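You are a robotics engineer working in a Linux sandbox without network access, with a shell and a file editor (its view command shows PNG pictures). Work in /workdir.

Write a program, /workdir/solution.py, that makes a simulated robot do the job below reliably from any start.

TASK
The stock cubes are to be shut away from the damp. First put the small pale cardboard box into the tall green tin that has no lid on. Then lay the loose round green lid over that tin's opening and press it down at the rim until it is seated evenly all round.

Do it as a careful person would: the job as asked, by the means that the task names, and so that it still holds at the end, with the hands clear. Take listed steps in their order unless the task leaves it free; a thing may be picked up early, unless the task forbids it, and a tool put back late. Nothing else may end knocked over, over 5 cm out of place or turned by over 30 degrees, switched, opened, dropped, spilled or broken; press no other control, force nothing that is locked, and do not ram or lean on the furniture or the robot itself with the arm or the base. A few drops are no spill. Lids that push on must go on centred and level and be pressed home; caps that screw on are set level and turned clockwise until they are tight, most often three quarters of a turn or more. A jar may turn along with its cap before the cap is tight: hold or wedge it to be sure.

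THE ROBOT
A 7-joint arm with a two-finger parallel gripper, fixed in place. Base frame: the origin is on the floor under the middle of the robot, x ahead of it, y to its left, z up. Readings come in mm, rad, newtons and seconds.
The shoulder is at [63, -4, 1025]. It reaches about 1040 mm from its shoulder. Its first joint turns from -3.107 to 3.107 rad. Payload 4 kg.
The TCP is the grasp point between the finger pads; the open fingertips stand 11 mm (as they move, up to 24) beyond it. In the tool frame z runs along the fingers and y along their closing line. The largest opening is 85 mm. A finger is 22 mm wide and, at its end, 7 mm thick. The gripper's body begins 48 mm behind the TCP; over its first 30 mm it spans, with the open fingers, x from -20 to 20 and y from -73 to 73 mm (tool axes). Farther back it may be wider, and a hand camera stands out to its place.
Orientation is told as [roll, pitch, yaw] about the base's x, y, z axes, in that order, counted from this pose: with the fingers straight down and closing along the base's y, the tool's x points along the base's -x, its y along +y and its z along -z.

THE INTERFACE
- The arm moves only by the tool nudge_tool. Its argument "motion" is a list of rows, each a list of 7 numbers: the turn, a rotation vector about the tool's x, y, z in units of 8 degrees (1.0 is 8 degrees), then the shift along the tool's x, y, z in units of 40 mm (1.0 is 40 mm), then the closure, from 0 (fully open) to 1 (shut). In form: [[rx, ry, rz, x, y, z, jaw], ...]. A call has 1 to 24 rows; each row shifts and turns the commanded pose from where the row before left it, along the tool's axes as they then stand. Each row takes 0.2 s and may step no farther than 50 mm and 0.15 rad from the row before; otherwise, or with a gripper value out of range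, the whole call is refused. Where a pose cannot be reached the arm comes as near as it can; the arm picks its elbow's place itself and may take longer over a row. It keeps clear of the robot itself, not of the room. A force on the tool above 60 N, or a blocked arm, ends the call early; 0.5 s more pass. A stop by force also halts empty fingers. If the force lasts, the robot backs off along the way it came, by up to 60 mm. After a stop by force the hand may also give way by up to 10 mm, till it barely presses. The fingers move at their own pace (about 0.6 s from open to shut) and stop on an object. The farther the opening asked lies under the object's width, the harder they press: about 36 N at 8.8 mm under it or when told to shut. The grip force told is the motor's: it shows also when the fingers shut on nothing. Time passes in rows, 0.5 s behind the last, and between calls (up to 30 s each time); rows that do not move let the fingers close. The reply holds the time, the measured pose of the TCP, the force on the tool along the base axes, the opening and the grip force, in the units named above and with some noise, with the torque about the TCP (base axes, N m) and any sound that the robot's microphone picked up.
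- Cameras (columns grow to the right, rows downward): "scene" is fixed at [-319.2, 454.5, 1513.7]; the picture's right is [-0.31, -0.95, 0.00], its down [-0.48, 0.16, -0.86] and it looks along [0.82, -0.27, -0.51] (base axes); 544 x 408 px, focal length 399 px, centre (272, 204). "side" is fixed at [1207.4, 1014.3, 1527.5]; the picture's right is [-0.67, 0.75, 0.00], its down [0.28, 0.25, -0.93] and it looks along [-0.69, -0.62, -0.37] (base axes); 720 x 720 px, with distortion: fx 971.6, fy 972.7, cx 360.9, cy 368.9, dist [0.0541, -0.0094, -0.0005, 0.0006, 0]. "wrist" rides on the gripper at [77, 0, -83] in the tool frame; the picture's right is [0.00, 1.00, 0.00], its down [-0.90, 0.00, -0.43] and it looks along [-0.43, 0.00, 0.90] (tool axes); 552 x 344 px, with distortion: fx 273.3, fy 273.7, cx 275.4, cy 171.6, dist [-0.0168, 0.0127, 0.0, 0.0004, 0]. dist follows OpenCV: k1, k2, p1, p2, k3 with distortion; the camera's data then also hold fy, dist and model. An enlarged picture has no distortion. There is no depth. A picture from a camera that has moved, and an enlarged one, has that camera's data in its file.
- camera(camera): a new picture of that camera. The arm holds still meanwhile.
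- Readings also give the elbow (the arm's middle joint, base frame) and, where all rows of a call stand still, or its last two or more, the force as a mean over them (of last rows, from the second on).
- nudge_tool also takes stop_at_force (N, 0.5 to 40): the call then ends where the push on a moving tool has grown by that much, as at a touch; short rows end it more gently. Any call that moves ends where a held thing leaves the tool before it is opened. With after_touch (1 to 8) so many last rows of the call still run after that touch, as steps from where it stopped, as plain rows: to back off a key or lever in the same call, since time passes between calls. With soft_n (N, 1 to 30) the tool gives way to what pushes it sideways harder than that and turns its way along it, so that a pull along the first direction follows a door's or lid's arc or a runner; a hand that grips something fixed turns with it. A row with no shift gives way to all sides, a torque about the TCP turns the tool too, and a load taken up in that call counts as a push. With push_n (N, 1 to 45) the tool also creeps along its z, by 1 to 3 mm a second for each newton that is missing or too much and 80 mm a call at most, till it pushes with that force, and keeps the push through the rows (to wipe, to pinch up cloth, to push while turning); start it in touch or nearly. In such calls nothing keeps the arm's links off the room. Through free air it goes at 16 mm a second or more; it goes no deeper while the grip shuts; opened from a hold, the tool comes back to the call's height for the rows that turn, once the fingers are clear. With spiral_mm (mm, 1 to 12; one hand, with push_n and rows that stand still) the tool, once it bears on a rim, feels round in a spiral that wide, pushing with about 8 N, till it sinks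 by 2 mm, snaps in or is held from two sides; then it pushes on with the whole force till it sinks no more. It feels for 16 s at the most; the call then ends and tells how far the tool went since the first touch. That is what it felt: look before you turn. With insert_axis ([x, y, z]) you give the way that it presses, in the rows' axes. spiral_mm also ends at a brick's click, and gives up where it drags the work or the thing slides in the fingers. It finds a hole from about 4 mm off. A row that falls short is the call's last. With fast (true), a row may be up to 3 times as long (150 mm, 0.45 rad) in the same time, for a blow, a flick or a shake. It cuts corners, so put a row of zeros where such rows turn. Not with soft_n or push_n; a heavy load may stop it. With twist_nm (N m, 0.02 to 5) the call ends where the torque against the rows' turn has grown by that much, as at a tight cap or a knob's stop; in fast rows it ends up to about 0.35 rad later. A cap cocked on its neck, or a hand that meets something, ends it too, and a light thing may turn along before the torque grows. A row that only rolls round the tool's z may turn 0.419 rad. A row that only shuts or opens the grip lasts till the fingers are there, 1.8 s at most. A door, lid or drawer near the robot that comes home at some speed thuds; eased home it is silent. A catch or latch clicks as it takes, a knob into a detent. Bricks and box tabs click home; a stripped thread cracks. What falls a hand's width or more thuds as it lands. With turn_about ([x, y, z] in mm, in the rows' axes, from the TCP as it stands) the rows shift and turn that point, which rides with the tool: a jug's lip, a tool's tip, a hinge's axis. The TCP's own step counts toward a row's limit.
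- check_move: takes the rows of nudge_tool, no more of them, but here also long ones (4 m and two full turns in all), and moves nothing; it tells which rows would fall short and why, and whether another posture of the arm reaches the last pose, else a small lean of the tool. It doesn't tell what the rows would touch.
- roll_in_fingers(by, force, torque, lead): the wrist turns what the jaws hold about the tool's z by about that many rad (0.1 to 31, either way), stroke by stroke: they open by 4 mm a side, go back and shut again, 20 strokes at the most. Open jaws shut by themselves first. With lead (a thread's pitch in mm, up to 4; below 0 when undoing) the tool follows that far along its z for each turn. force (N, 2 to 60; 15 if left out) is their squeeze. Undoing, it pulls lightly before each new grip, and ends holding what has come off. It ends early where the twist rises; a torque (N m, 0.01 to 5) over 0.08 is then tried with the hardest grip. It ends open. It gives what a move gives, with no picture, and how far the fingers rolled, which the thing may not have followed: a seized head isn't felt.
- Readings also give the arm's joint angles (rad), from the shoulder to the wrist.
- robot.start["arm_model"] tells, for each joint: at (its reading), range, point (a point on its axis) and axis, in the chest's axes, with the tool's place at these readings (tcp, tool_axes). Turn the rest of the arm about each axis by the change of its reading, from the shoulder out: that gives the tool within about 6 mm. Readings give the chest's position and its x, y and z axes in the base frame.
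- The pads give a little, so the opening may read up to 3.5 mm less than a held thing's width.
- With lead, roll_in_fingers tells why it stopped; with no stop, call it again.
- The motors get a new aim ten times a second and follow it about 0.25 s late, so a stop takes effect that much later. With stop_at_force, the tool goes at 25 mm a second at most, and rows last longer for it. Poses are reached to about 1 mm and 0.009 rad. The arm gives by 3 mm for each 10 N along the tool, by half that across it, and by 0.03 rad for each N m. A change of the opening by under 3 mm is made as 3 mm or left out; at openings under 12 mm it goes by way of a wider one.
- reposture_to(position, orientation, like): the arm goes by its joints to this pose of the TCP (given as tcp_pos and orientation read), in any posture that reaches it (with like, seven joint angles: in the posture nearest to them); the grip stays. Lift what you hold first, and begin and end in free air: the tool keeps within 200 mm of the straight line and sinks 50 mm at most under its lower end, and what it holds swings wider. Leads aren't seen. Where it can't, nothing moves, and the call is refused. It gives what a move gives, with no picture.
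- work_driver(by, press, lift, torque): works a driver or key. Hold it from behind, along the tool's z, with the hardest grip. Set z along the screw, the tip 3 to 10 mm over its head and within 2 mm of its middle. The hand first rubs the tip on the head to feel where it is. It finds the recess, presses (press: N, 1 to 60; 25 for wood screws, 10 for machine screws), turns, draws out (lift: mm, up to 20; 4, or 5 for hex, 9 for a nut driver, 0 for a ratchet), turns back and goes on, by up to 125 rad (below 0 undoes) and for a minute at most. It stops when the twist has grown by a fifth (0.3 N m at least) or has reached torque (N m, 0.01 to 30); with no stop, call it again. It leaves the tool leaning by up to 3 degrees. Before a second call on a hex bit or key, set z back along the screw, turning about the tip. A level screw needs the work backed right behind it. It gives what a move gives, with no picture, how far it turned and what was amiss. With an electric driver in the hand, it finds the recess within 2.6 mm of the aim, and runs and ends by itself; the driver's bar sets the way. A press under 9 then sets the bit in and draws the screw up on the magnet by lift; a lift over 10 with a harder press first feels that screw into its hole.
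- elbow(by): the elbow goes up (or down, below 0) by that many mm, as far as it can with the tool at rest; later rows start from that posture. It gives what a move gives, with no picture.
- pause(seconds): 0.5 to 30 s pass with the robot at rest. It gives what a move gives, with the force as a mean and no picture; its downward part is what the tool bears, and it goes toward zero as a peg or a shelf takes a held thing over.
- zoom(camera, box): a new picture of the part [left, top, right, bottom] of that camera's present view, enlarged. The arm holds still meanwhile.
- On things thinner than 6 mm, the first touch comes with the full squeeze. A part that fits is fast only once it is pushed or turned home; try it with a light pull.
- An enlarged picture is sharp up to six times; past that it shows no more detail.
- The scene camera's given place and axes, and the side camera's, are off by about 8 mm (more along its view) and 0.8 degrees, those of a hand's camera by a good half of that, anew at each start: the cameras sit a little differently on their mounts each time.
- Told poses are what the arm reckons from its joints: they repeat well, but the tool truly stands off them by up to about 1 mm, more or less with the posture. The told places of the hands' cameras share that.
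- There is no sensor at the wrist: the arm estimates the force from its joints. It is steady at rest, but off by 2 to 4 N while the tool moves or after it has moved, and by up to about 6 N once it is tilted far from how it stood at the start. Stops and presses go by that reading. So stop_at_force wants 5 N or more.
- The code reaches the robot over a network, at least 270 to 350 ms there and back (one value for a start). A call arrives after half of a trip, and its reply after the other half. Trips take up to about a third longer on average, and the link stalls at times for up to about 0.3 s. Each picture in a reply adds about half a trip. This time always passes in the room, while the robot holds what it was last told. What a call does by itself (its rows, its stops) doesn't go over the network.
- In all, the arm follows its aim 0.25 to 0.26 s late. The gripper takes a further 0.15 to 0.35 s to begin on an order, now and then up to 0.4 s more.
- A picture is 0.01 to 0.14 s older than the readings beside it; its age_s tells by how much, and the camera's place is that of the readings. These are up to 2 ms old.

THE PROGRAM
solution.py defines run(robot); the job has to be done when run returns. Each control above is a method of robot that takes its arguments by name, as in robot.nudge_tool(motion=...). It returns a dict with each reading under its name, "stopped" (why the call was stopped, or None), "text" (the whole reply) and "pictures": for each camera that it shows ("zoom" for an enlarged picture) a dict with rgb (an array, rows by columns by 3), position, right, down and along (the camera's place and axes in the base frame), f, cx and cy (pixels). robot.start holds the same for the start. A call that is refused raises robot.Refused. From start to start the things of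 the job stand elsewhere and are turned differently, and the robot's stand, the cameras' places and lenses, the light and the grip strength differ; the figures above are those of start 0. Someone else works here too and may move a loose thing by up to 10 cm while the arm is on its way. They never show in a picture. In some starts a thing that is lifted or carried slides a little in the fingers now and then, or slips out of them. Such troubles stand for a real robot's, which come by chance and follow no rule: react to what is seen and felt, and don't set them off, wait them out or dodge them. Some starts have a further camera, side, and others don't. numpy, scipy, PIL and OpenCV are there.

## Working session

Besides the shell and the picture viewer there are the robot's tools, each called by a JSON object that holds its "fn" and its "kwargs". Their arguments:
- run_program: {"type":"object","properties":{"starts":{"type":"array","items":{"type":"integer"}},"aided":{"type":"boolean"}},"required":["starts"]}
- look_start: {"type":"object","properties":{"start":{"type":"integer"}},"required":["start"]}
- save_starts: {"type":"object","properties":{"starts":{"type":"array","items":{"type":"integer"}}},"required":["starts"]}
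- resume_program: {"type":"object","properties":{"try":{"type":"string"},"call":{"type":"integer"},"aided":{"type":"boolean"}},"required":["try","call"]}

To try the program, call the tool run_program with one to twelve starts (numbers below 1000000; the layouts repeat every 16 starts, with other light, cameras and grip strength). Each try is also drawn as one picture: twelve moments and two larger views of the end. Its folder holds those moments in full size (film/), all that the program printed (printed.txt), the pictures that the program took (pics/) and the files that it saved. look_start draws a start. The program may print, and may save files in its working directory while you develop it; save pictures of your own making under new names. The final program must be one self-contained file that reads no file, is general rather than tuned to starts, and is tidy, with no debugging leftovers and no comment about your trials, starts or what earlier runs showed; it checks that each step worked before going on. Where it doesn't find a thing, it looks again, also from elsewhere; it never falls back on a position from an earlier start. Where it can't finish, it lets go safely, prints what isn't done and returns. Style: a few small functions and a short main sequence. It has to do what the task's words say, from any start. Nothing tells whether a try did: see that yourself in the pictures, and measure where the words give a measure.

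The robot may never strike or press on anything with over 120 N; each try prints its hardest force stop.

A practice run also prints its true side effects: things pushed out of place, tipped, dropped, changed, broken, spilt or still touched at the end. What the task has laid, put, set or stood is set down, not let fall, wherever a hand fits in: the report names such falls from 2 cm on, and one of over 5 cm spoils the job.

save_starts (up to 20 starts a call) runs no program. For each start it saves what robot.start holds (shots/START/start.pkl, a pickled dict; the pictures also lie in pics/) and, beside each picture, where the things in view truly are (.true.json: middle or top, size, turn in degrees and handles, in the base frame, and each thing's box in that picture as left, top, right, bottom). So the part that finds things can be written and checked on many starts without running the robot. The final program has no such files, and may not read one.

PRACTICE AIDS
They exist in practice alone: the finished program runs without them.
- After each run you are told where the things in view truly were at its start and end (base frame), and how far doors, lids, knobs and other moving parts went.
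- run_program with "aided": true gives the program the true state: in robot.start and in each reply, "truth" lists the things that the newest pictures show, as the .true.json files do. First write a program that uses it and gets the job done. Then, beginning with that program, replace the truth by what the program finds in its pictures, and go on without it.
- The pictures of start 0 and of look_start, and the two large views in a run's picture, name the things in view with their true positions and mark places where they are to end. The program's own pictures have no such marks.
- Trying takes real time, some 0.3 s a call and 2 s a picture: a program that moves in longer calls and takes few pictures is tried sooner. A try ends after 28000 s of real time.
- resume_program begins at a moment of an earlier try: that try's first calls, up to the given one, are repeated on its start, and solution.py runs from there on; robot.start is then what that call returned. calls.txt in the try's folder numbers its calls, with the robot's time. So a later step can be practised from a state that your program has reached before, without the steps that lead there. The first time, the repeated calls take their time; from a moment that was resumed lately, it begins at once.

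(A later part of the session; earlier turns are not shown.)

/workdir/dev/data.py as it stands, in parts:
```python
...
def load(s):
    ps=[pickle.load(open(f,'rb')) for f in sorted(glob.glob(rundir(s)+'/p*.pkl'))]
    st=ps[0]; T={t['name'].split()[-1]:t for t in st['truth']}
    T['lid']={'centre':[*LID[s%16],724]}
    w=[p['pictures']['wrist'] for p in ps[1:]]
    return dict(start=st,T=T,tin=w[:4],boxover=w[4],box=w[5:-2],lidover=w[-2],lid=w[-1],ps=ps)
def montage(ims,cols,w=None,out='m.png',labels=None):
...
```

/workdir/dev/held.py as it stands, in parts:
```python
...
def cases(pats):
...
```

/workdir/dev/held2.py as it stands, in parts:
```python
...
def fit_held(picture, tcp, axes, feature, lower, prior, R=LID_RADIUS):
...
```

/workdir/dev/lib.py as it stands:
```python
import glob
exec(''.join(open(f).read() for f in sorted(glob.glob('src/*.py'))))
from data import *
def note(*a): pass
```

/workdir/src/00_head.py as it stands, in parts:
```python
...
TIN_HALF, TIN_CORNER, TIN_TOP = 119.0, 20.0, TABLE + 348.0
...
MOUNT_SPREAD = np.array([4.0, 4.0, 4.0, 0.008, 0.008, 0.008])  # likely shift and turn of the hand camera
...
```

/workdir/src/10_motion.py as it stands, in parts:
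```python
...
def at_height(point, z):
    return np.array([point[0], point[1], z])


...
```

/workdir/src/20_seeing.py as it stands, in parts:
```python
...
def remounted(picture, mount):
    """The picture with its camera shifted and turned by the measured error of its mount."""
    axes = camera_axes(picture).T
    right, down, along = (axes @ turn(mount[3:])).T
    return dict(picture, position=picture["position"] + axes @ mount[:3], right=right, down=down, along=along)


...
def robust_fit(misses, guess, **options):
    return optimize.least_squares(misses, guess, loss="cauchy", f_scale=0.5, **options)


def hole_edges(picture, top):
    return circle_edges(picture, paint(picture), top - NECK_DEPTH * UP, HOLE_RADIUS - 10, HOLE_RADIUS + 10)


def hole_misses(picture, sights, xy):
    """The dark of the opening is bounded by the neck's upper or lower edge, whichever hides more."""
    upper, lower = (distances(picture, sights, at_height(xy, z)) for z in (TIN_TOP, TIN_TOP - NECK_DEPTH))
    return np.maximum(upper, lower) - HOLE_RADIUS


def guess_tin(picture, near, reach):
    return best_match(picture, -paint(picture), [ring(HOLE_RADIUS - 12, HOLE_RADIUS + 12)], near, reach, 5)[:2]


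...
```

```bash
cd /workdir && cat > /tmp/h3.py <<'E'
import sys; sys.path.insert(0,'dev')
import held2
from held2 import *
held2.ROLL=0.04
np.set_printoptions(suppress=True,linewidth=200)
C=[c for c in cases(['051','061']) if 'find_tin' in c[1]]
for lower in (0,4):
  for R in (86,85,84):
    E=[];Q=[];X=[]
    for f,w,p,tcp,axes,t in C:
        m,lid,a,b,x=fit_held(p,tcp,axes,paint,lower,4,R)
        E.append(m+3*lid[:,2]-axes.T@(np.array(t['centre'])-tcp)); Q.append((a,a/b)); X.append(x)
    E=np.array(E); print(lower,R,'mean',E.mean(0).round(1),'sd',E.std(0).round(1),'max',np.abs(E[:,:2]).max(0).round(1),np.min(Q,0).round(2),np.mean(X,0).round(2),np.std(X,0).round(2)); 
    if R==85: print(E[:,:2].T.round(1))
E
python /tmp/h3.py; grep -h "# cal" runs/0[56]1_*/log.txt
```

```text
0 86 mean [-0.9  1.2  0.6] sd [1.6 1.  1. ] max [4.  3.1] [28.    0.61] [-0.03 -0.01  0.16  0.47  0.26] [0.07 0.01 0.08 0.95 1.16]
0 85 mean [-0.3  0.4 -0.4] sd [1.3 1.  0.9] max [3.2 2.5] [26.    0.58] [-0.04 -0.01  0.16 -0.39 -0.58] [0.06 0.01 0.08 0.96 0.98]
[[-1.1  0.3  1.1  2.1 -1.4 -1.1 -1.   0.4  1.5 -1.5 -0.1 -0.1  0.4 -3.2]
 [ 0.9  0.1 -0.3  0.6 -1.3  0.5  1.9  1.   0.4 -0.8  2.5  0.3 -0.3 -0.4]]
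0 84 mean [ 0.3 -0.5 -1.5] sd [1.1 1.  1. ] max [2.3 2.2] [30.    0.63] [-0.05 -0.01  0.16 -1.33 -1.38] [0.06 0.01 0.08 0.95 1.26]
4 86 mean [-1.5  2.   0.8] sd [1.2 1.1 1.1] max [4.1 5.2] [27.   0.6] [-0.02 -0.    0.17  1.29 -0.07] [0.06 0.02 0.08 1.07 0.51]
4 85 mean [-0.8  1.   0.1] sd [1.  1.  1.4] max [3.2 4.2] [26.    0.53] [-0.03  0.    0.17  0.35 -0.83] [0.06 0.03 0.08 0.97 0.68]
[[-1.5  0.1  0.   0.3 -1.6 -1.1 -0.9 -0.7  0.6 -1.7 -0.5 -1.   0.1 -3.2]
 [ 1.5  0.8  0.1  0.9 -0.3  0.9  0.6  1.4  0.6  0.9  4.2  0.6  0.8  0.6]]
4 84 mean [-0.   0.3 -1.5] sd [1.  1.2 1.5] max [2.3 3.3] [25.    0.54] [-0.04 -0.01  0.16 -0.41 -1.8 ] [0.06 0.01 0.08 1.07 1.13]
   # cal [482.44 328.27  -0.89   0.27   0.87  -0.08   0.44  -0.52] 0.92
   # cal [457.72 306.72  -0.11  -0.52  -2.37  -0.6    0.4   -0.09] 0.92
   # cal [451.9  382.27   0.5   -0.2    1.5   -1.25  -0.45  -0.84] 0.95
   # cal [453.6  248.45   0.26   0.59   1.65   0.09  -0.19  -0.41] 0.94
   # cal [479.49 232.16   0.71   1.19   0.54  -1.2    0.78   0.19] 0.94
   # cal [466.91 279.81  -0.05  -0.22   0.29  -1.72   0.37  -0.01] 0.93
   # cal [425.91 327.72   0.67   0.49   0.8   -0.76   0.45  -0.2 ] 0.96
   # cal [365.09 372.13   0.45  -0.1    0.98   0.36  -0.57  -0.14] 0.94
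   # cal [505.79 330.57   0.04  -0.18   0.28   0.24   0.68   0.18] 0.95
   # cal [564.98 329.27  -0.47   1.18   2.57  -0.56   0.18  -0.33] 0.87
   # cal [431.52 278.55   0.98   0.45   0.2   -1.29   0.53   0.01] 0.96
   # cal [593.48 290.95   0.43  -0.96   1.57   0.14   0.47   0.6 ] 0.87
   # cal [463.48 311.2    0.13  -0.28   0.46  -0.89   0.18  -0.13] 0.92
   # cal [506.85 243.86   1.45  -0.33   1.33   0.65   0.1    0.37] 0.91
   # cal [417.27 344.97   0.91   0.2   -0.55   1.     0.43  -0.3 ] 0.96
   # cal [466.41 341.74   0.82   0.09  -0.77  -1.26  -0.13   3.54] 0.83
```

```bash
cd /workdir && cat > dev/cal.py <<'E'
import sys; sys.path.insert(0,'dev')
from lib import *
np.set_printoptions(suppress=True,linewidth=200,precision=2)
def calviews(d):
    ls=[pickle.load(open(f,'rb')) for f in sorted(glob.glob(d+'/p0[0-2]*.pkl')+glob.glob(d+'/p09*.pkl')+glob.glob(d+'/p08*.pkl'))]
    ls=[l for l in ls if 'calibrate' in l.get('where','')][:4]
    T=[t for t in ls[0]['truth'] if t['name'].endswith('tin')][0]
    return [l['pictures']['wrist'] for l in ls],at_height(T['centre'],TIN_TOP)
if __name__=='__main__':
  ims=[]
  for d in sys.argv[1:]:
    P,top=calviews(d)
    views=[(p,hole_edges(p,guess_tin(p,top,150)[1])) for p in P]
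    def misses(x): return np.concatenate([hole_misses(remounted(p,x[2:]*MOUNT_SPREAD),s,x[:2]) for p,s in views]+[x[2:]/2]*4)
    fit=robust_fit(misses,np.r_[top[:2],np.zeros(6)]); x=fit.x
    print(d,x[:2]-top[:2],x[2:],fit.cost)
    for p,s in views:
        r=hole_misses(remounted(p,x[2:]*MOUNT_SPREAD),s,x[:2]); print('  ',len(r),np.mean(np.abs(r)<1).round(2),np.std(r).round(2))
        im=cv2.resize(p['rgb'],None,fx=1.5,fy=1.5)
        for v,e in zip(s,r): cv2.circle(im,(int(1.5*(p['cx']+p['f']*v[0]/v[2])),int(1.5*(p['cy']+p['f']*v[1]/v[2]))),1,(255,0,0) if abs(e)>1 else (255,255,255),-1)
        ims.append(im)
  montage(ims,2)
E
python dev/cal.py runs/061_start47; sed -n 1,22p runs/061_start47/log.txt | cut -c1-170
```

```text
runs/061_start47 [ 1.34 -0.28] [ 0.83  0.07 -0.81 -1.59  0.44  0.85] 44.156873442685495
   120 0.8 2.16
   103 0.84 0.88
   120 0.85 0.55
   115 0.86 0.91
1 2.5 persist/survey/unwind repos {'position': [384.8875958998736, 266.17297013483625, 1228.0], 'orientation': [0.008414791730458254, -0.005402959295879084, -0.3136374840
2 4.2 persist/survey/find_tin/aim/travel/move nudge {'motion': 4} [484.9, 329.1, 1194.0] [0.058, -0.036, -0.316] F [-1.8, 0.6, 0.1] gap 85.2 0.1 J [0.6, 0.6, -0.0, 0.6, 0
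3 persist/survey/find_tin/look camera {'camera': 'wrist'}  [('box', [637.0, 173.0, 756.0], 145.0, 0), ('tin', [465.0, 342.0, 894.0], -30.0, 0)]
   # tin 0.25 [ 460.  340. 1068.]
   # tin fit [464.85 337.52] 103 103
   # outline 0.16 [-4.  2.  0.]
4 5.9 persist/survey/calibrate/aim/travel/move nudge {'motion': 2} [453.8, 296.9, 1227.3] [0.076, -0.056, -0.307] F [0.0, -0.9, 1.3] gap 85.2 0.0 J [0.6, 0.4, -0.0, 0.7, 
5 persist/survey/calibrate/look camera {'camera': 'wrist'}  [('box', [637.0, 173.0, 756.0], 145.0, 0), ('tin', [465.0, 342.0, 894.0], -30.0, 0)]
6 9.9 persist/survey/calibrate/aim/travel/move nudge {'motion': 13} [431.8, 320.2, 1173.5] [-0.003, 0.0, -1.709] F [-2.1, 1.2, 0.9] gap 85.2 0.0 J [0.8, 0.5, 0.2, 0.8, -0
7 persist/survey/calibrate/look camera {'camera': 'wrist'}  [('box', [637.0, 173.0, 756.0], 145.0, 0), ('tin', [465.0, 342.0, 894.0], -30.0, 0)]
8 14.0 persist/survey/calibrate/aim/travel/move nudge {'motion': 14} [443.1, 355.5, 1225.8] [-0.087, 0.08, 3.075] F [-0.7, 0.3, 0.3] gap 85.2 0.1 J [0.9, 0.5, 0.4, 0.6, -
9 15.1 persist/survey/calibrate/aim/travel/move elbow {'by': 100} [443.2, 355.4, 1225.6] [-0.085, 0.08, 3.079] F [-0.8, 0.3, 0.3] gap 85.2 0.1 J [0.9, 0.5, 0.4, 0.6, -0.3
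10 persist/survey/calibrate/look camera {'camera': 'wrist'}  [('box', [637.0, 173.0, 756.0], 145.0, 0), ('tin', [465.0, 342.0, 894.0], -30.0, 0)]
11 18.8 persist/survey/calibrate/aim/travel/move nudge {'motion': 12} [485.6, 361.8, 1173.3] [-0.047, -0.023, 1.777] F [-1.1, -0.5, -0.2] gap 85.2 0.0 J [0.9, 0.7, 0.7, 0
12 20.3 persist/survey/calibrate/aim/travel/move elbow {'by': 100} [485.4, 361.7, 1173.9] [-0.047, -0.023, 1.779] F [-1.3, -0.5, 0.0] gap 85.2 0.1 J [0.9, 0.7, 0.5, 0.5, 
13 persist/survey/calibrate/look camera {'camera': 'wrist'}  [('box', [637.0, 173.0, 756.0], 145.0, 0), ('tin', [465.0, 342.0, 894.0], -30.0, 0)]
   # cal [466.41 341.74   0.82   0.09  -0.77  -1.26  -0.13   3.54] 0.83
14 22.6 persist/stow_box/grip nudge {'motion': 5} [485.4, 361.8, 1173.6] [-0.047, -0.023, 1.779] F [-1.3, -0.5, 0.0] gap 85.2 0.1 J [0.9, 0.7, 0.5, 0.5, -0.3, 1.9, -1.9] 
15 25.9 persist/stow_box/search/aim/travel/move nudge {'motion': 12} [635.4, 87.5, 1218.5] [-0.171, 0.126, 2.43] F [1.1, -0.9, 1.3] gap 85.2 0.2 J [0.2, 0.6, 0.4, 0.5, -0
16 persist/stow_box/search/look camera {'camera': 'wrist'}  [('box', [637.0, 173.0, 756.0], 145.0, 0), ('tin', [465.0, 342.0, 894.0], -30.0, 0)]
   # box 0.63 Thing(top=array([640.06, 170.74, 792.  ]), yaw=np.float64(2.5132741228718345), size=(88.0, 24.0, 72.0))
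   # grasp 40.87 32.04 [638.06 170.74 777.  ] [ 0. -0.  0.]
```

View /workdir/m.png

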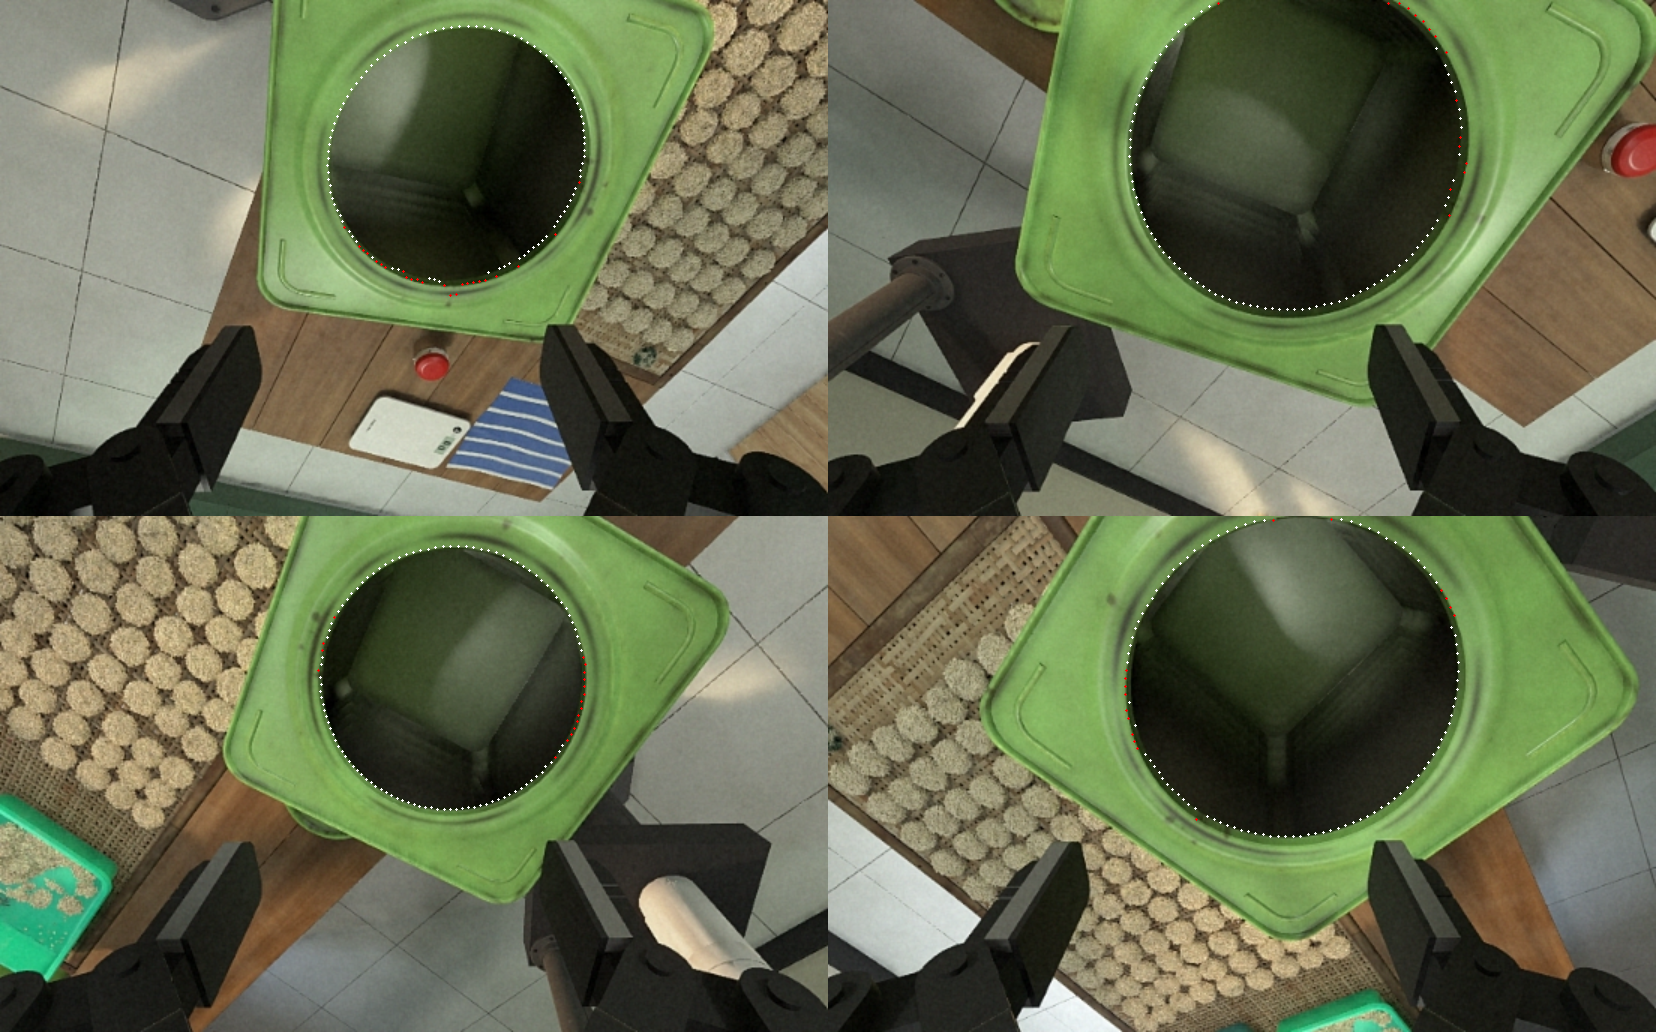

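```bash
cd /workdir && cat src/00_head.py src/10_motion.py
```

```text
"""Put the stock cube box into the open tin, lay the lid on and press it home.

Lengths are in mm, angles in rad, places in the base frame.
"""
from collections import namedtuple
from contextlib import suppress
from itertools import product

import cv2
import numpy as np
from scipy import ndimage, optimize
from scipy.spatial.transform import Rotation

# The things.
TABLE = 720.0
TIN_HALF, TIN_CORNER, TIN_TOP = 119.0, 20.0, TABLE + 348.0
HOLE_RADIUS, NECK_DEPTH = 81.2, 10.0
LID_RADIUS, LID_HEIGHT, RIM_RADIUS, GROOVE_RADIUS = 86.0, 7.5, 82.0, 73.0
LAID_DEPTH, HOME_DEPTH = 2.9, 4.9  # of the lid's floor under the tin's top: loose in the neck, and pressed home
BOX_SIZES = ((88.0, 24.0, 72.0), (88.0, 72.0, 24.0))  # on edge and flat

# The robot.
SHOULDER = np.array([60.0, 0.0, 1025.0])
UPPER_ARM, FOREARM, HAND_LENGTH, LINK_RADIUS = 420.0, 314.0, 309.5, 55.0
FULL_GAP, FINGERTIP, TIP_HALF_SIZE = 85.0, 24.0, (11.0, 7.0)
MOUNT_SPREAD = np.array([4.0, 4.0, 4.0, 0.008, 0.008, 0.008])  # likely shift and turn of the hand camera
HAND_BALLS = np.array([[0, -50, -58, 25], [0, 50, -58, 25], [-32, 0, -103, 26], [75, -25, -108, 28],
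                       [75, 25, -108, 28], [55, -22, -155, 28], [55, 22, -155, 28], [0, 0, -110, 42],
                       [0, 0, -170, 45], [0, 0, -240, 48]], float)  # x, y, z, radius in the tool frame
UP = np.array([0.0, 0.0, 1.0])
FINGERS_DOWN = np.diag([-1.0, 1.0, -1.0])

# The work.
CRUISE = TIN_TOP + 100.0
PINCH_DEPTH = 19.0  # of the lid's top beyond the TCP
PRESS_RADIUS, CORNER_RADIUS = 57.0, 112.0  # the fingertips just inside the lid's rim, and on the tin beside it
SEARCH_PLACES = ((290, 1.4), (290, 2.1), (290, 0.7), (520, 1.4), (290, -1.4), (290, -0.7), (290, -2.1),
                 (250, 0.0), (520, -1.4), (520, 2.0), (520, -2.0))  # distance and direction from the tin

Thing = namedtuple("Thing", "top yaw size", defaults=(0.0, None))  # top: the middle of its top face
Grasp = namedtuple("Grasp", "point axes rating")
Load = namedtuple("Load", "point axes gap")  # where it was taken, and the opening on it


class Trouble(Exception):
    """A step did not work."""


class OutOfReach(Trouble):
    """The arm has no good posture for a pose."""


# ---------------------------------------------------------------- moving

def turn(vector):
    return Rotation.from_rotvec(vector).as_matrix()


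def heading(angle):
    return np.array([np.cos(angle), np.sin(angle), 0.0])


def bearing(point, origin=SHOULDER):
    return np.arctan2(point[1] - origin[1], point[0] - origin[0])


def apart(first, second):
    return np.linalg.norm((first - second)[:2])


def at_height(point, z):
    return np.array([point[0], point[1], z])


def polar(point):
    return np.array([apart(point, SHOULDER), bearing(point), point[2]])


def tool_axes(yaw, tilt=(0.0, 0.0, 0.0)):
    return turn(tilt) @ turn(yaw * UP) @ FINGERS_DOWN


def tilt_of(downward):
    """The turn that takes straight down to this direction."""
    return np.cross(downward, UP) / np.sinc(np.arccos(np.clip(-downward[2], -1, 1)) / np.pi)


def yaw_of(axes):
    level = turn(-tilt_of(axes[:, 2])) @ axes
    return np.arctan2(-level[1, 0], -level[0, 0])


def last_joint(point, yaw):
    return (yaw - bearing(point)) % (2 * np.pi) - np.pi


def elbow_for(wrist):
    """Where the raised elbow is with the wrist there; None if the arm is too stretched or folded."""
    span = np.linalg.norm(wrist - SHOULDER)
    if not 300 < span < 718:
        return None
    slope = (np.arcsin((wrist - SHOULDER)[2] / span)
             + np.arccos((span ** 2 + UPPER_ARM ** 2 - FOREARM ** 2) / (2 * span * UPPER_ARM)))
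    return SHOULDER + UPPER_ARM * (np.cos(slope) * heading(bearing(wrist)) + np.sin(slope) * UP)


def leaned(point, axes, offset=(0.0, 0.0, 0.0)):
    """The axes, leaned outward just enough to bring that offset from the TCP to the point."""
    for lean in np.arange(0.0, 1.0, 0.01):
        result = turn(lean * heading(bearing(point) - np.pi / 2)) @ axes
        wrist = point - result @ offset - HAND_LENGTH * result[:, 2]
        elbow = elbow_for(wrist)
        if elbow is not None and (wrist - elbow) @ result[:, 2] > FOREARM * np.cos(1.93):
            return result
    raise OutOfReach("a place is out of reach")


def clearance(point, axes, tin):
    """The least room between the tin and the hand or arm, on the way down to that pose."""
    balls = []
    for z in np.linspace(point[2], CRUISE, 4):
        tcp = at_height(point, z)
        hand = leaned(tcp, axes)
        wrist = tcp - HAND_LENGTH * hand[:, 2]
        elbow = elbow_for(wrist)
        balls += [[*(tcp + hand @ ball[:3]), ball[3]] for ball in HAND_BALLS]
        balls += [[*p, LINK_RADIUS] for end in (SHOULDER, wrist) for p in np.linspace(elbow, end, 8)]
    balls = np.array(balls)
    local = (balls[:, :3] - tin.top) @ turn(tin.yaw * UP)
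    beside = np.linalg.norm(np.maximum(np.abs(local[:, :2]) - TIN_HALF + TIN_CORNER, 0), axis=1) - TIN_CORNER
    return np.min(np.hypot(np.maximum(beside, 0), np.maximum(local[:, 2], 0)) - balls[:, 3])


class Arm:
    """The robot with its newest readings, the sounds heard so far and its camera's mounting error."""

    def __init__(self, robot):
        self.robot, self.state, self.jaw, self.sounds = robot, robot.start, 0.0, ""
        self.mount = np.zeros(6)
        self.load = None

    def call(self, control, **arguments):
        try:
            reply = getattr(self.robot, control)(**arguments)
        except self.robot.Refused as refusal:
            raise Trouble(str(refusal)) from refusal
        self.state = {**self.state, **reply}
        self.sounds += "".join(line for line in reply["text"].splitlines() if line.startswith("heard"))
        if self.load and (self.state["finger_gap"] < self.load.gap - 4.5 or "left the tool" in str(reply["stopped"])):
            self.load = None
            raise Trouble("the load slipped out of the fingers")
        return reply

    @property
    def tcp(self):
        return np.array(self.state["tcp_pos"], float)

    @property
    def axes(self):
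        return Rotation.from_euler("xyz", self.state["orientation"]).as_matrix() @ FINGERS_DOWN

    @property
    def tip_height(self):
        """The height of the lowest edge of the shut fingertips."""
        return self.tcp[2] + FINGERTIP * self.axes[2, 2] - np.abs(self.axes[2, :2]) @ TIP_HALF_SIZE

    def follow(self, poses, step, **options):
        """Go through the poses in rows of at most step; tells why it stopped, if it did."""
        rows, point, axes = [], self.tcp, self.axes
        for goal, goal_axes in poses:
            spin, shift = Rotation.from_matrix(axes.T @ goal_axes).as_rotvec(), goal - point
            count = int(max(np.linalg.norm(shift) / step, np.linalg.norm(spin) / 0.13)) + 1
            for _ in range(count):
                rows.append([*np.degrees(spin / count) / 8, *(axes.T @ shift / count / 40), self.jaw])
                axes = axes @ turn(spin / count)
            point = goal
        for first in range(0, len(rows), 24):
            reply = self.call("nudge_tool", motion=np.array(rows[first:first + 24]).tolist(), **options)
            if reply["stopped"] or "out of reach" in reply["text"]:
                return reply["stopped"] or "out of reach"
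        return None

    def way_to(self, goal, axes, step):
        """Poses along an arc round the shoulder, turning the way that the last joint allows."""
        yaw, tilt, end_tilt = yaw_of(self.axes), tilt_of(self.axes[:, 2]), tilt_of(axes[:, 2])
        wound = bearing(self.tcp) + self.state["joint angles"][6] - np.pi
        yaw += 2 * np.pi * np.round((wound - yaw) / (2 * np.pi))
        end_yaw = bearing(goal) + last_joint(goal, yaw_of(axes)) - np.pi
        angle = np.hypot(end_yaw - yaw, np.linalg.norm(end_tilt - tilt))
        count = int(max(np.linalg.norm(goal - self.tcp) / step, angle / 0.11)) + 1
        for share in np.arange(1, count + 1) / count:
            radius, direction, z = polar(self.tcp) + share * (polar(goal) - polar(self.tcp))
            point = at_height(SHOULDER + radius * heading(direction), z)
            yield point, leaned(point, tool_axes(yaw + share * (end_yaw - yaw), tilt + share * (end_tilt - tilt)))

    def move(self, goal, axes=None):
        """Go through free air, slower with a load, and make sure of having got there."""
        axes, step = self.axes if axes is None else axes, 25.0 if self.load else 40.0
        for _ in range(3):
            stopped = self.follow(list(self.way_to(goal, axes, step)), step)
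            if stopped and stopped != "out of reach":
                raise Trouble(stopped)
            if abs(self.state["joint angles"][2]) > 0.4:
                self.call("elbow", by=100)
            if np.linalg.norm(self.tcp - goal) < 4:
                return
        raise OutOfReach("the arm did not get where it was sent")

    def rise(self):
        if self.tcp[2] < CRUISE - 10:
            self.move(at_height(self.tcp, CRUISE))

    def travel(self, goal, axes):
        """Rise, cross above everything on the table and come down."""
        self.rise()
        self.move(at_height(goal, max(goal[2], CRUISE)), axes)
        if goal[2] < CRUISE:
            self.move(goal, axes)

    def unwind(self, goal, yaw):
        """Go by the joints, high over the table, into the upright posture that the moves rely on."""
        angles = Rotation.from_matrix(leaned(goal, tool_axes(yaw)) @ FINGERS_DOWN).as_euler("xyz")
        self.call("reposture_to", position=goal.tolist(), orientation=angles.tolist(),
                  like=[float(bearing(goal)), 0.3, 0.0, 0.9, 0.0, 1.9, float(last_joint(goal, yaw))])

    def touch(self, goal, step=1.5):
        """Go gently toward the goal; tells whether the hand met something on the way."""
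        stopped = self.follow([(goal, self.axes)], step, stop_at_force=6)
        if stopped == "out of reach":
            raise Trouble(stopped)
        return bool(stopped)

    def push(self, force):
        self.call("nudge_tool", motion=[[0, 0, 0, 0, 0, 0, self.jaw]] * 8, push_n=force, insert_axis=(-self.axes[2]).tolist())

    def drag(self, shift):
        """Slide along with a light push, taking with the fingertips what lies under them."""
        self.follow([(self.tcp + shift, self.axes)], 2, push_n=8)

    def back_off(self):
        self.call("nudge_tool", motion=[[0, 0, 0, 0, 0, -0.3, self.jaw]] * 4)

    def grip(self, gap):
        self.jaw, self.load = 1 - min(gap / FULL_GAP, 1.0), None
        self.call("nudge_tool", motion=[[0, 0, 0, 0, 0, 0, self.jaw]] * 5)

    def take(self, gap, least, most):
        """Close to that gap on a thing whose thickness is within those bounds."""
        self.grip(gap)
        if not least < self.state["finger_gap"] < most:
            raise Trouble("the fingers did not close on the thing")
        self.load = Load(self.tcp, self.axes, self.state["finger_gap"])

    def release(self):
        self.grip(self.state["finger_gap"] + 12)

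    def aim(self, target, distance, yaw):
        """Hold the hand that far off the target, with the target in its camera's free view."""
        yaw = bearing(target) + np.clip(last_joint(target, yaw), -2.7, 2.7) - np.pi
        offset = np.array([45.0 - 0.22 * distance, 0.0, distance])
        axes = leaned(target, tool_axes(yaw), offset)
        self.travel(target - axes @ offset, axes)

    def look(self, camera="wrist"):
        picture = self.call("camera", camera=camera)["pictures"][camera]
        return remounted(picture, self.mount) if camera == "wrist" else picture
```

```bash
cd /workdir && cat src/20_seeing.py
```

```text
# ---------------------------------------------------------------- seeing

def camera_axes(picture):
    return np.array([picture["right"], picture["down"], picture["along"]], float)


def remounted(picture, mount):
    """The picture with its camera shifted and turned by the measured error of its mount."""
    axes = camera_axes(picture).T
    right, down, along = (axes @ turn(mount[3:])).T
    return dict(picture, position=picture["position"] + axes @ mount[:3], right=right, down=down, along=along)


def sample(picture, image, points):
    """The image's values where the points show in it; NaN for those out of view."""
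    local = (points - picture["position"]) @ camera_axes(picture).T
    x, y = np.moveaxis(np.clip(local[..., :2] / np.maximum(local[..., 2:], 1e-6), -1.5, 1.5), -1, 0)
    k1, k2, p1, p2, k3 = picture.get("dist", np.zeros(5))
    r2 = x * x + y * y
    scale = 1 + k1 * r2 + k2 * r2 ** 2 + k3 * r2 ** 3
    column = picture["cx"] + picture["f"] * (x * scale + 2 * p1 * x * y + p2 * (r2 + 2 * x * x))
    row = picture["cy"] + picture.get("fy", picture["f"]) * (y * scale + 2 * p2 * x * y + p1 * (r2 + 2 * y * y))
    return ndimage.map_coordinates(image, [row, column], order=1, cval=np.nan)


def channels(picture):
    return np.moveaxis(cv2.GaussianBlur(picture["rgb"].astype(np.float32) / 100, (0, 0), 0.7), -1, 0)


def paint(picture):
    """High on lit green paint, low in the dark of the tin and on all that is not green."""
    red, green, blue = channels(picture)
    return green - (red + blue) / 2


def greenness(picture):
    red, green, _ = channels(picture)
    return np.log((green + 0.2) / (red + 0.2))


def paleness(picture):
    red, green, blue = colours = channels(picture)
    return (2 * np.minimum(red, green) + blue) / 3 / np.percentile(colours.max(0), 95)


def spokes(count, normal=UP):
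    first = np.cross([0.0, 1.0, 0.0], normal)
    first /= np.linalg.norm(first)
    angles = np.linspace(0, 2 * np.pi, count, endpoint=False)[:, None]
    return np.cos(angles) * first + np.sin(angles) * np.cross(normal, first)


def ring(high, low):
    """A pattern, that is pairs of points, the first brighter than the second: here at two radii."""
    return np.stack([high * spokes(36), low * spokes(36)], 1)


def rectangle(length, width, yaw, margins):
    """The pattern of a rectangle that is brighter than what lies those margins outside it."""
    pairs = []
    for side, (half, span) in enumerate([(length / 2, width), (width / 2, length)] * 2):
        outward, along = heading(yaw + side * np.pi / 2), heading(yaw + (side + 1) * np.pi / 2)
        for share, margin in product(np.linspace(-0.35, 0.35, min(5, int(span / 12))), margins):
            edge = half * outward + share * span * along
            pairs.append([edge - margins[0] * outward, edge + margin * outward])
    return np.array(pairs)


def level_grid(middle, cells, cell):
    steps = np.arange(-cells, cells + 1) * cell
    return middle + np.stack(np.meshgrid(steps, steps, [0.0], indexing="ij"), -1)[:, :, 0]


def best_match(picture, image, patterns, near, reach, cell):
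    """Slide level patterns about a place: the score, middle and index of the one that fits best."""
    size, rim = int(reach / cell), int(np.abs(patterns).max() / cell) + 1
    grid = level_grid(near, size + rim, cell)
    windows = np.lib.stride_tricks.sliding_window_view(sample(picture, image, grid), (2 * size + 1,) * 2)
    matches = []
    for index, pattern in enumerate(patterns):
        i, j, _ = (rim + np.rint(pattern / cell).astype(int)).T
        falls = np.nan_to_num(windows[i[0], j[0]] - windows[i[1], j[1]])
        scores = falls.mean(0) - falls.std(0) / 2
        i, j = np.unravel_index(scores.argmax(), scores.shape)
        matches.append((float(scores[i, j]), grid[rim + i, rim + j], index))
    return max(matches, key=lambda match: match[0])


def circle_edges(picture, image, centre, low, high, normal=UP):
    """Sight lines, in the camera's axes, to the first clear rise of the image from one radius to the other."""
    directions, radii = spokes(120, normal), np.linspace(low, high, int(5 * abs(high - low)))
    profiles = sample(picture, image, centre + directions[:, None] * radii[:, None])
    rises = np.nan_to_num(ndimage.gaussian_filter1d(profiles, 2, order=1))
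    peaks = (rises == ndimage.maximum_filter1d(rises, 7)) & (rises > 0.25 * np.percentile(rises.max(1), 85))
    points = (centre + directions * radii[peaks.argmax(1), None])[peaks.any(1)]
    return (points - picture["position"]) @ camera_axes(picture).T


def distances(picture, sights, centre, normal=UP):
    """How far from the centre the sight lines cross its plane."""
    rays = sights @ camera_axes(picture)
    offset = picture["position"] - centre
    return np.linalg.norm(offset - rays * (offset @ normal / (rays @ normal))[:, None], axis=1)


def robust_fit(misses, guess, **options):
    return optimize.least_squares(misses, guess, loss="cauchy", f_scale=0.5, **options)


def hole_edges(picture, top):
    return circle_edges(picture, paint(picture), top - NECK_DEPTH * UP, HOLE_RADIUS - 10, HOLE_RADIUS + 10)


def hole_misses(picture, sights, xy):
    """The dark of the opening is bounded by the neck's upper or lower edge, whichever hides more."""
    upper, lower = (distances(picture, sights, at_height(xy, z)) for z in (TIN_TOP, TIN_TOP - NECK_DEPTH))
    return np.maximum(upper, lower) - HOLE_RADIUS


def guess_tin(picture, near, reach):
    return best_match(picture, -paint(picture), [ring(HOLE_RADIUS - 12, HOLE_RADIUS + 12)], near, reach, 5)[:2]


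def spot_outline(picture, near, reach):
    """The tin, by the square outline of its top."""
    yaws = np.radians(np.arange(0, 90, 2))
    squares = [rectangle(2 * TIN_HALF, 2 * TIN_HALF, yaw, [6]) for yaw in yaws]
    score, top, index = best_match(picture, paint(picture), squares, near, reach, 2)
    note("outline", score, top - near)
    return Thing(top, yaws[index])


def spot_tin(picture, near):
    """The open tin, by the edge of its opening."""
    for reach in (30, 300):
        score, top = guess_tin(picture, near, reach)
        sights = hole_edges(picture, top)
        note("tin", score, top)
        if score > 0.03 and len(sights) >= 45:
            fit = robust_fit(lambda xy: hole_misses(picture, sights, xy), top[:2])
            note("tin fit", fit.x, np.sum(np.abs(fit.fun) < 5), len(fit.fun))
            if np.sum(np.abs(fit.fun) < 5) >= max(45, 0.6 * len(sights)):
                top = at_height(fit.x, TIN_TOP)
                return Thing(top, spot_outline(picture, top, 4).yaw)
    return None


def spot_box(picture, near):
    """The box standing or lying at the height of that place."""
    def match(size, yaws, near, reach, cell, margins):
        patterns = [rectangle(*size[:2], yaw, margins) for yaw in yaws]
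        score, top, index = best_match(picture, paleness(picture), patterns, near, reach, cell)
        return score, Thing(top, yaws[index], size)

    level = TIN_TOP if near[2] >= TIN_TOP else TABLE
    reach = (picture["position"][2] - level) / 2.2
    score, box = max((match(size, np.radians(np.arange(0, 180, 12)), at_height(near, level + size[2]), reach, 4, [7, 20])
                      for size in BOX_SIZES), key=lambda found: found[0])
    note("box", score, box)
    if score < 0.36:
        return None
    return match(box.size, box.yaw + np.radians(np.arange(-12, 13, 2)), box.top, 12, 1, [3, 6])[1]


def shows_box(picture, tin):
    """Whether a patch of other colour shows on the tin's plain floor."""
    floor = sample(picture, greenness(picture), level_grid(at_height(tin.top, TABLE + 40), 30, 2))
    patches = ndimage.gaussian_filter(floor, 1.5) - ndimage.median_filter(floor, 25)
    note("inside", np.percentile(np.abs(patches), 99))
    return np.percentile(np.abs(patches), 99) > 0.035


def spot_lid(picture, near):
    """The lid lying on the table."""
    image = greenness(picture)
    score, top, _ = best_match(picture, image, [ring(LID_RADIUS - 5, LID_RADIUS + 5)],
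                               at_height(near, TABLE + LID_HEIGHT), 300, 3)
    note("lid", score, top)
    if score < 0.08:
        return None
    sights = circle_edges(picture, image, top, LID_RADIUS + 7, LID_RADIUS - 7)
    fit = robust_fit(lambda xy: distances(picture, sights, at_height(xy, top[2])) - LID_RADIUS, top[:2])
    note("lid fit", fit.x, np.sum(np.abs(fit.fun) < 1.5), len(fit.fun))
    return Thing(at_height(fit.x, top[2]))


def spot_laid_lid(picture, tin):
    """The lid lying on the tin, by the dark groove inside its rim."""
    score, top, _ = best_match(picture, paint(picture), [ring(GROOVE_RADIUS - 10, GROOVE_RADIUS)], tin.top, 120, 1.5)
    note("laid lid", score, guess_tin(picture, tin.top, 30)[0], top - tin.top)
    return Thing(top) if score > max(0.05, 0.35 * guess_tin(picture, tin.top, 30)[0]) else None


def spot_held_lid(picture, tcp, axes):
    """The middle and the downward axis, in the tool frame, of the lid pinched by its rim."""
    def pose(x):
        lid = turn([x[0], x[1], 0.0]) @ turn(x[2] * UP)
        return np.array([0.0, x[3] - 4, x[4] + PINCH_DEPTH]) + LID_RADIUS * lid[:, 1], lid[:, 2]

    def placed(x):
        middle, normal = pose(x)
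        return tcp + axes @ middle, axes @ normal

    def contrast(x):
        middle, normal = placed(x)
        inside, outside = sample(picture, image, middle + np.multiply.outer([83.0, 89.0], spokes(48, normal)))
        return np.clip(np.nan_to_num(inside - outside), -0.25, 0.25).sum()

    image, swings = greenness(picture), np.arange(-0.36, 0.37, 0.06)
    x = max(product(np.arange(-0.1, 0.6, 0.05), swings, swings, [0.0], [0.0]), key=contrast)
    for span in (7, 4):
        middle, normal = placed(x)
        sights = circle_edges(picture, image, middle, LID_RADIUS + span, LID_RADIUS - span, normal)
        fit = robust_fit(lambda x: np.r_[2 * (distances(picture, sights, *placed(x)) - LID_RADIUS), np.repeat(x[3:] / 4, 8)],
                         x, x_scale=[0.01, 0.01, 0.01, 1, 1])
        x = fit.x
    note("held", np.degrees(x[:3]).round(1), x[3:].round(1), np.sum(np.abs(fit.fun) < 1) - 16, len(sights), placed(x)[0].round(1), placed(x)[1].round(3))
    return pose(x)
```

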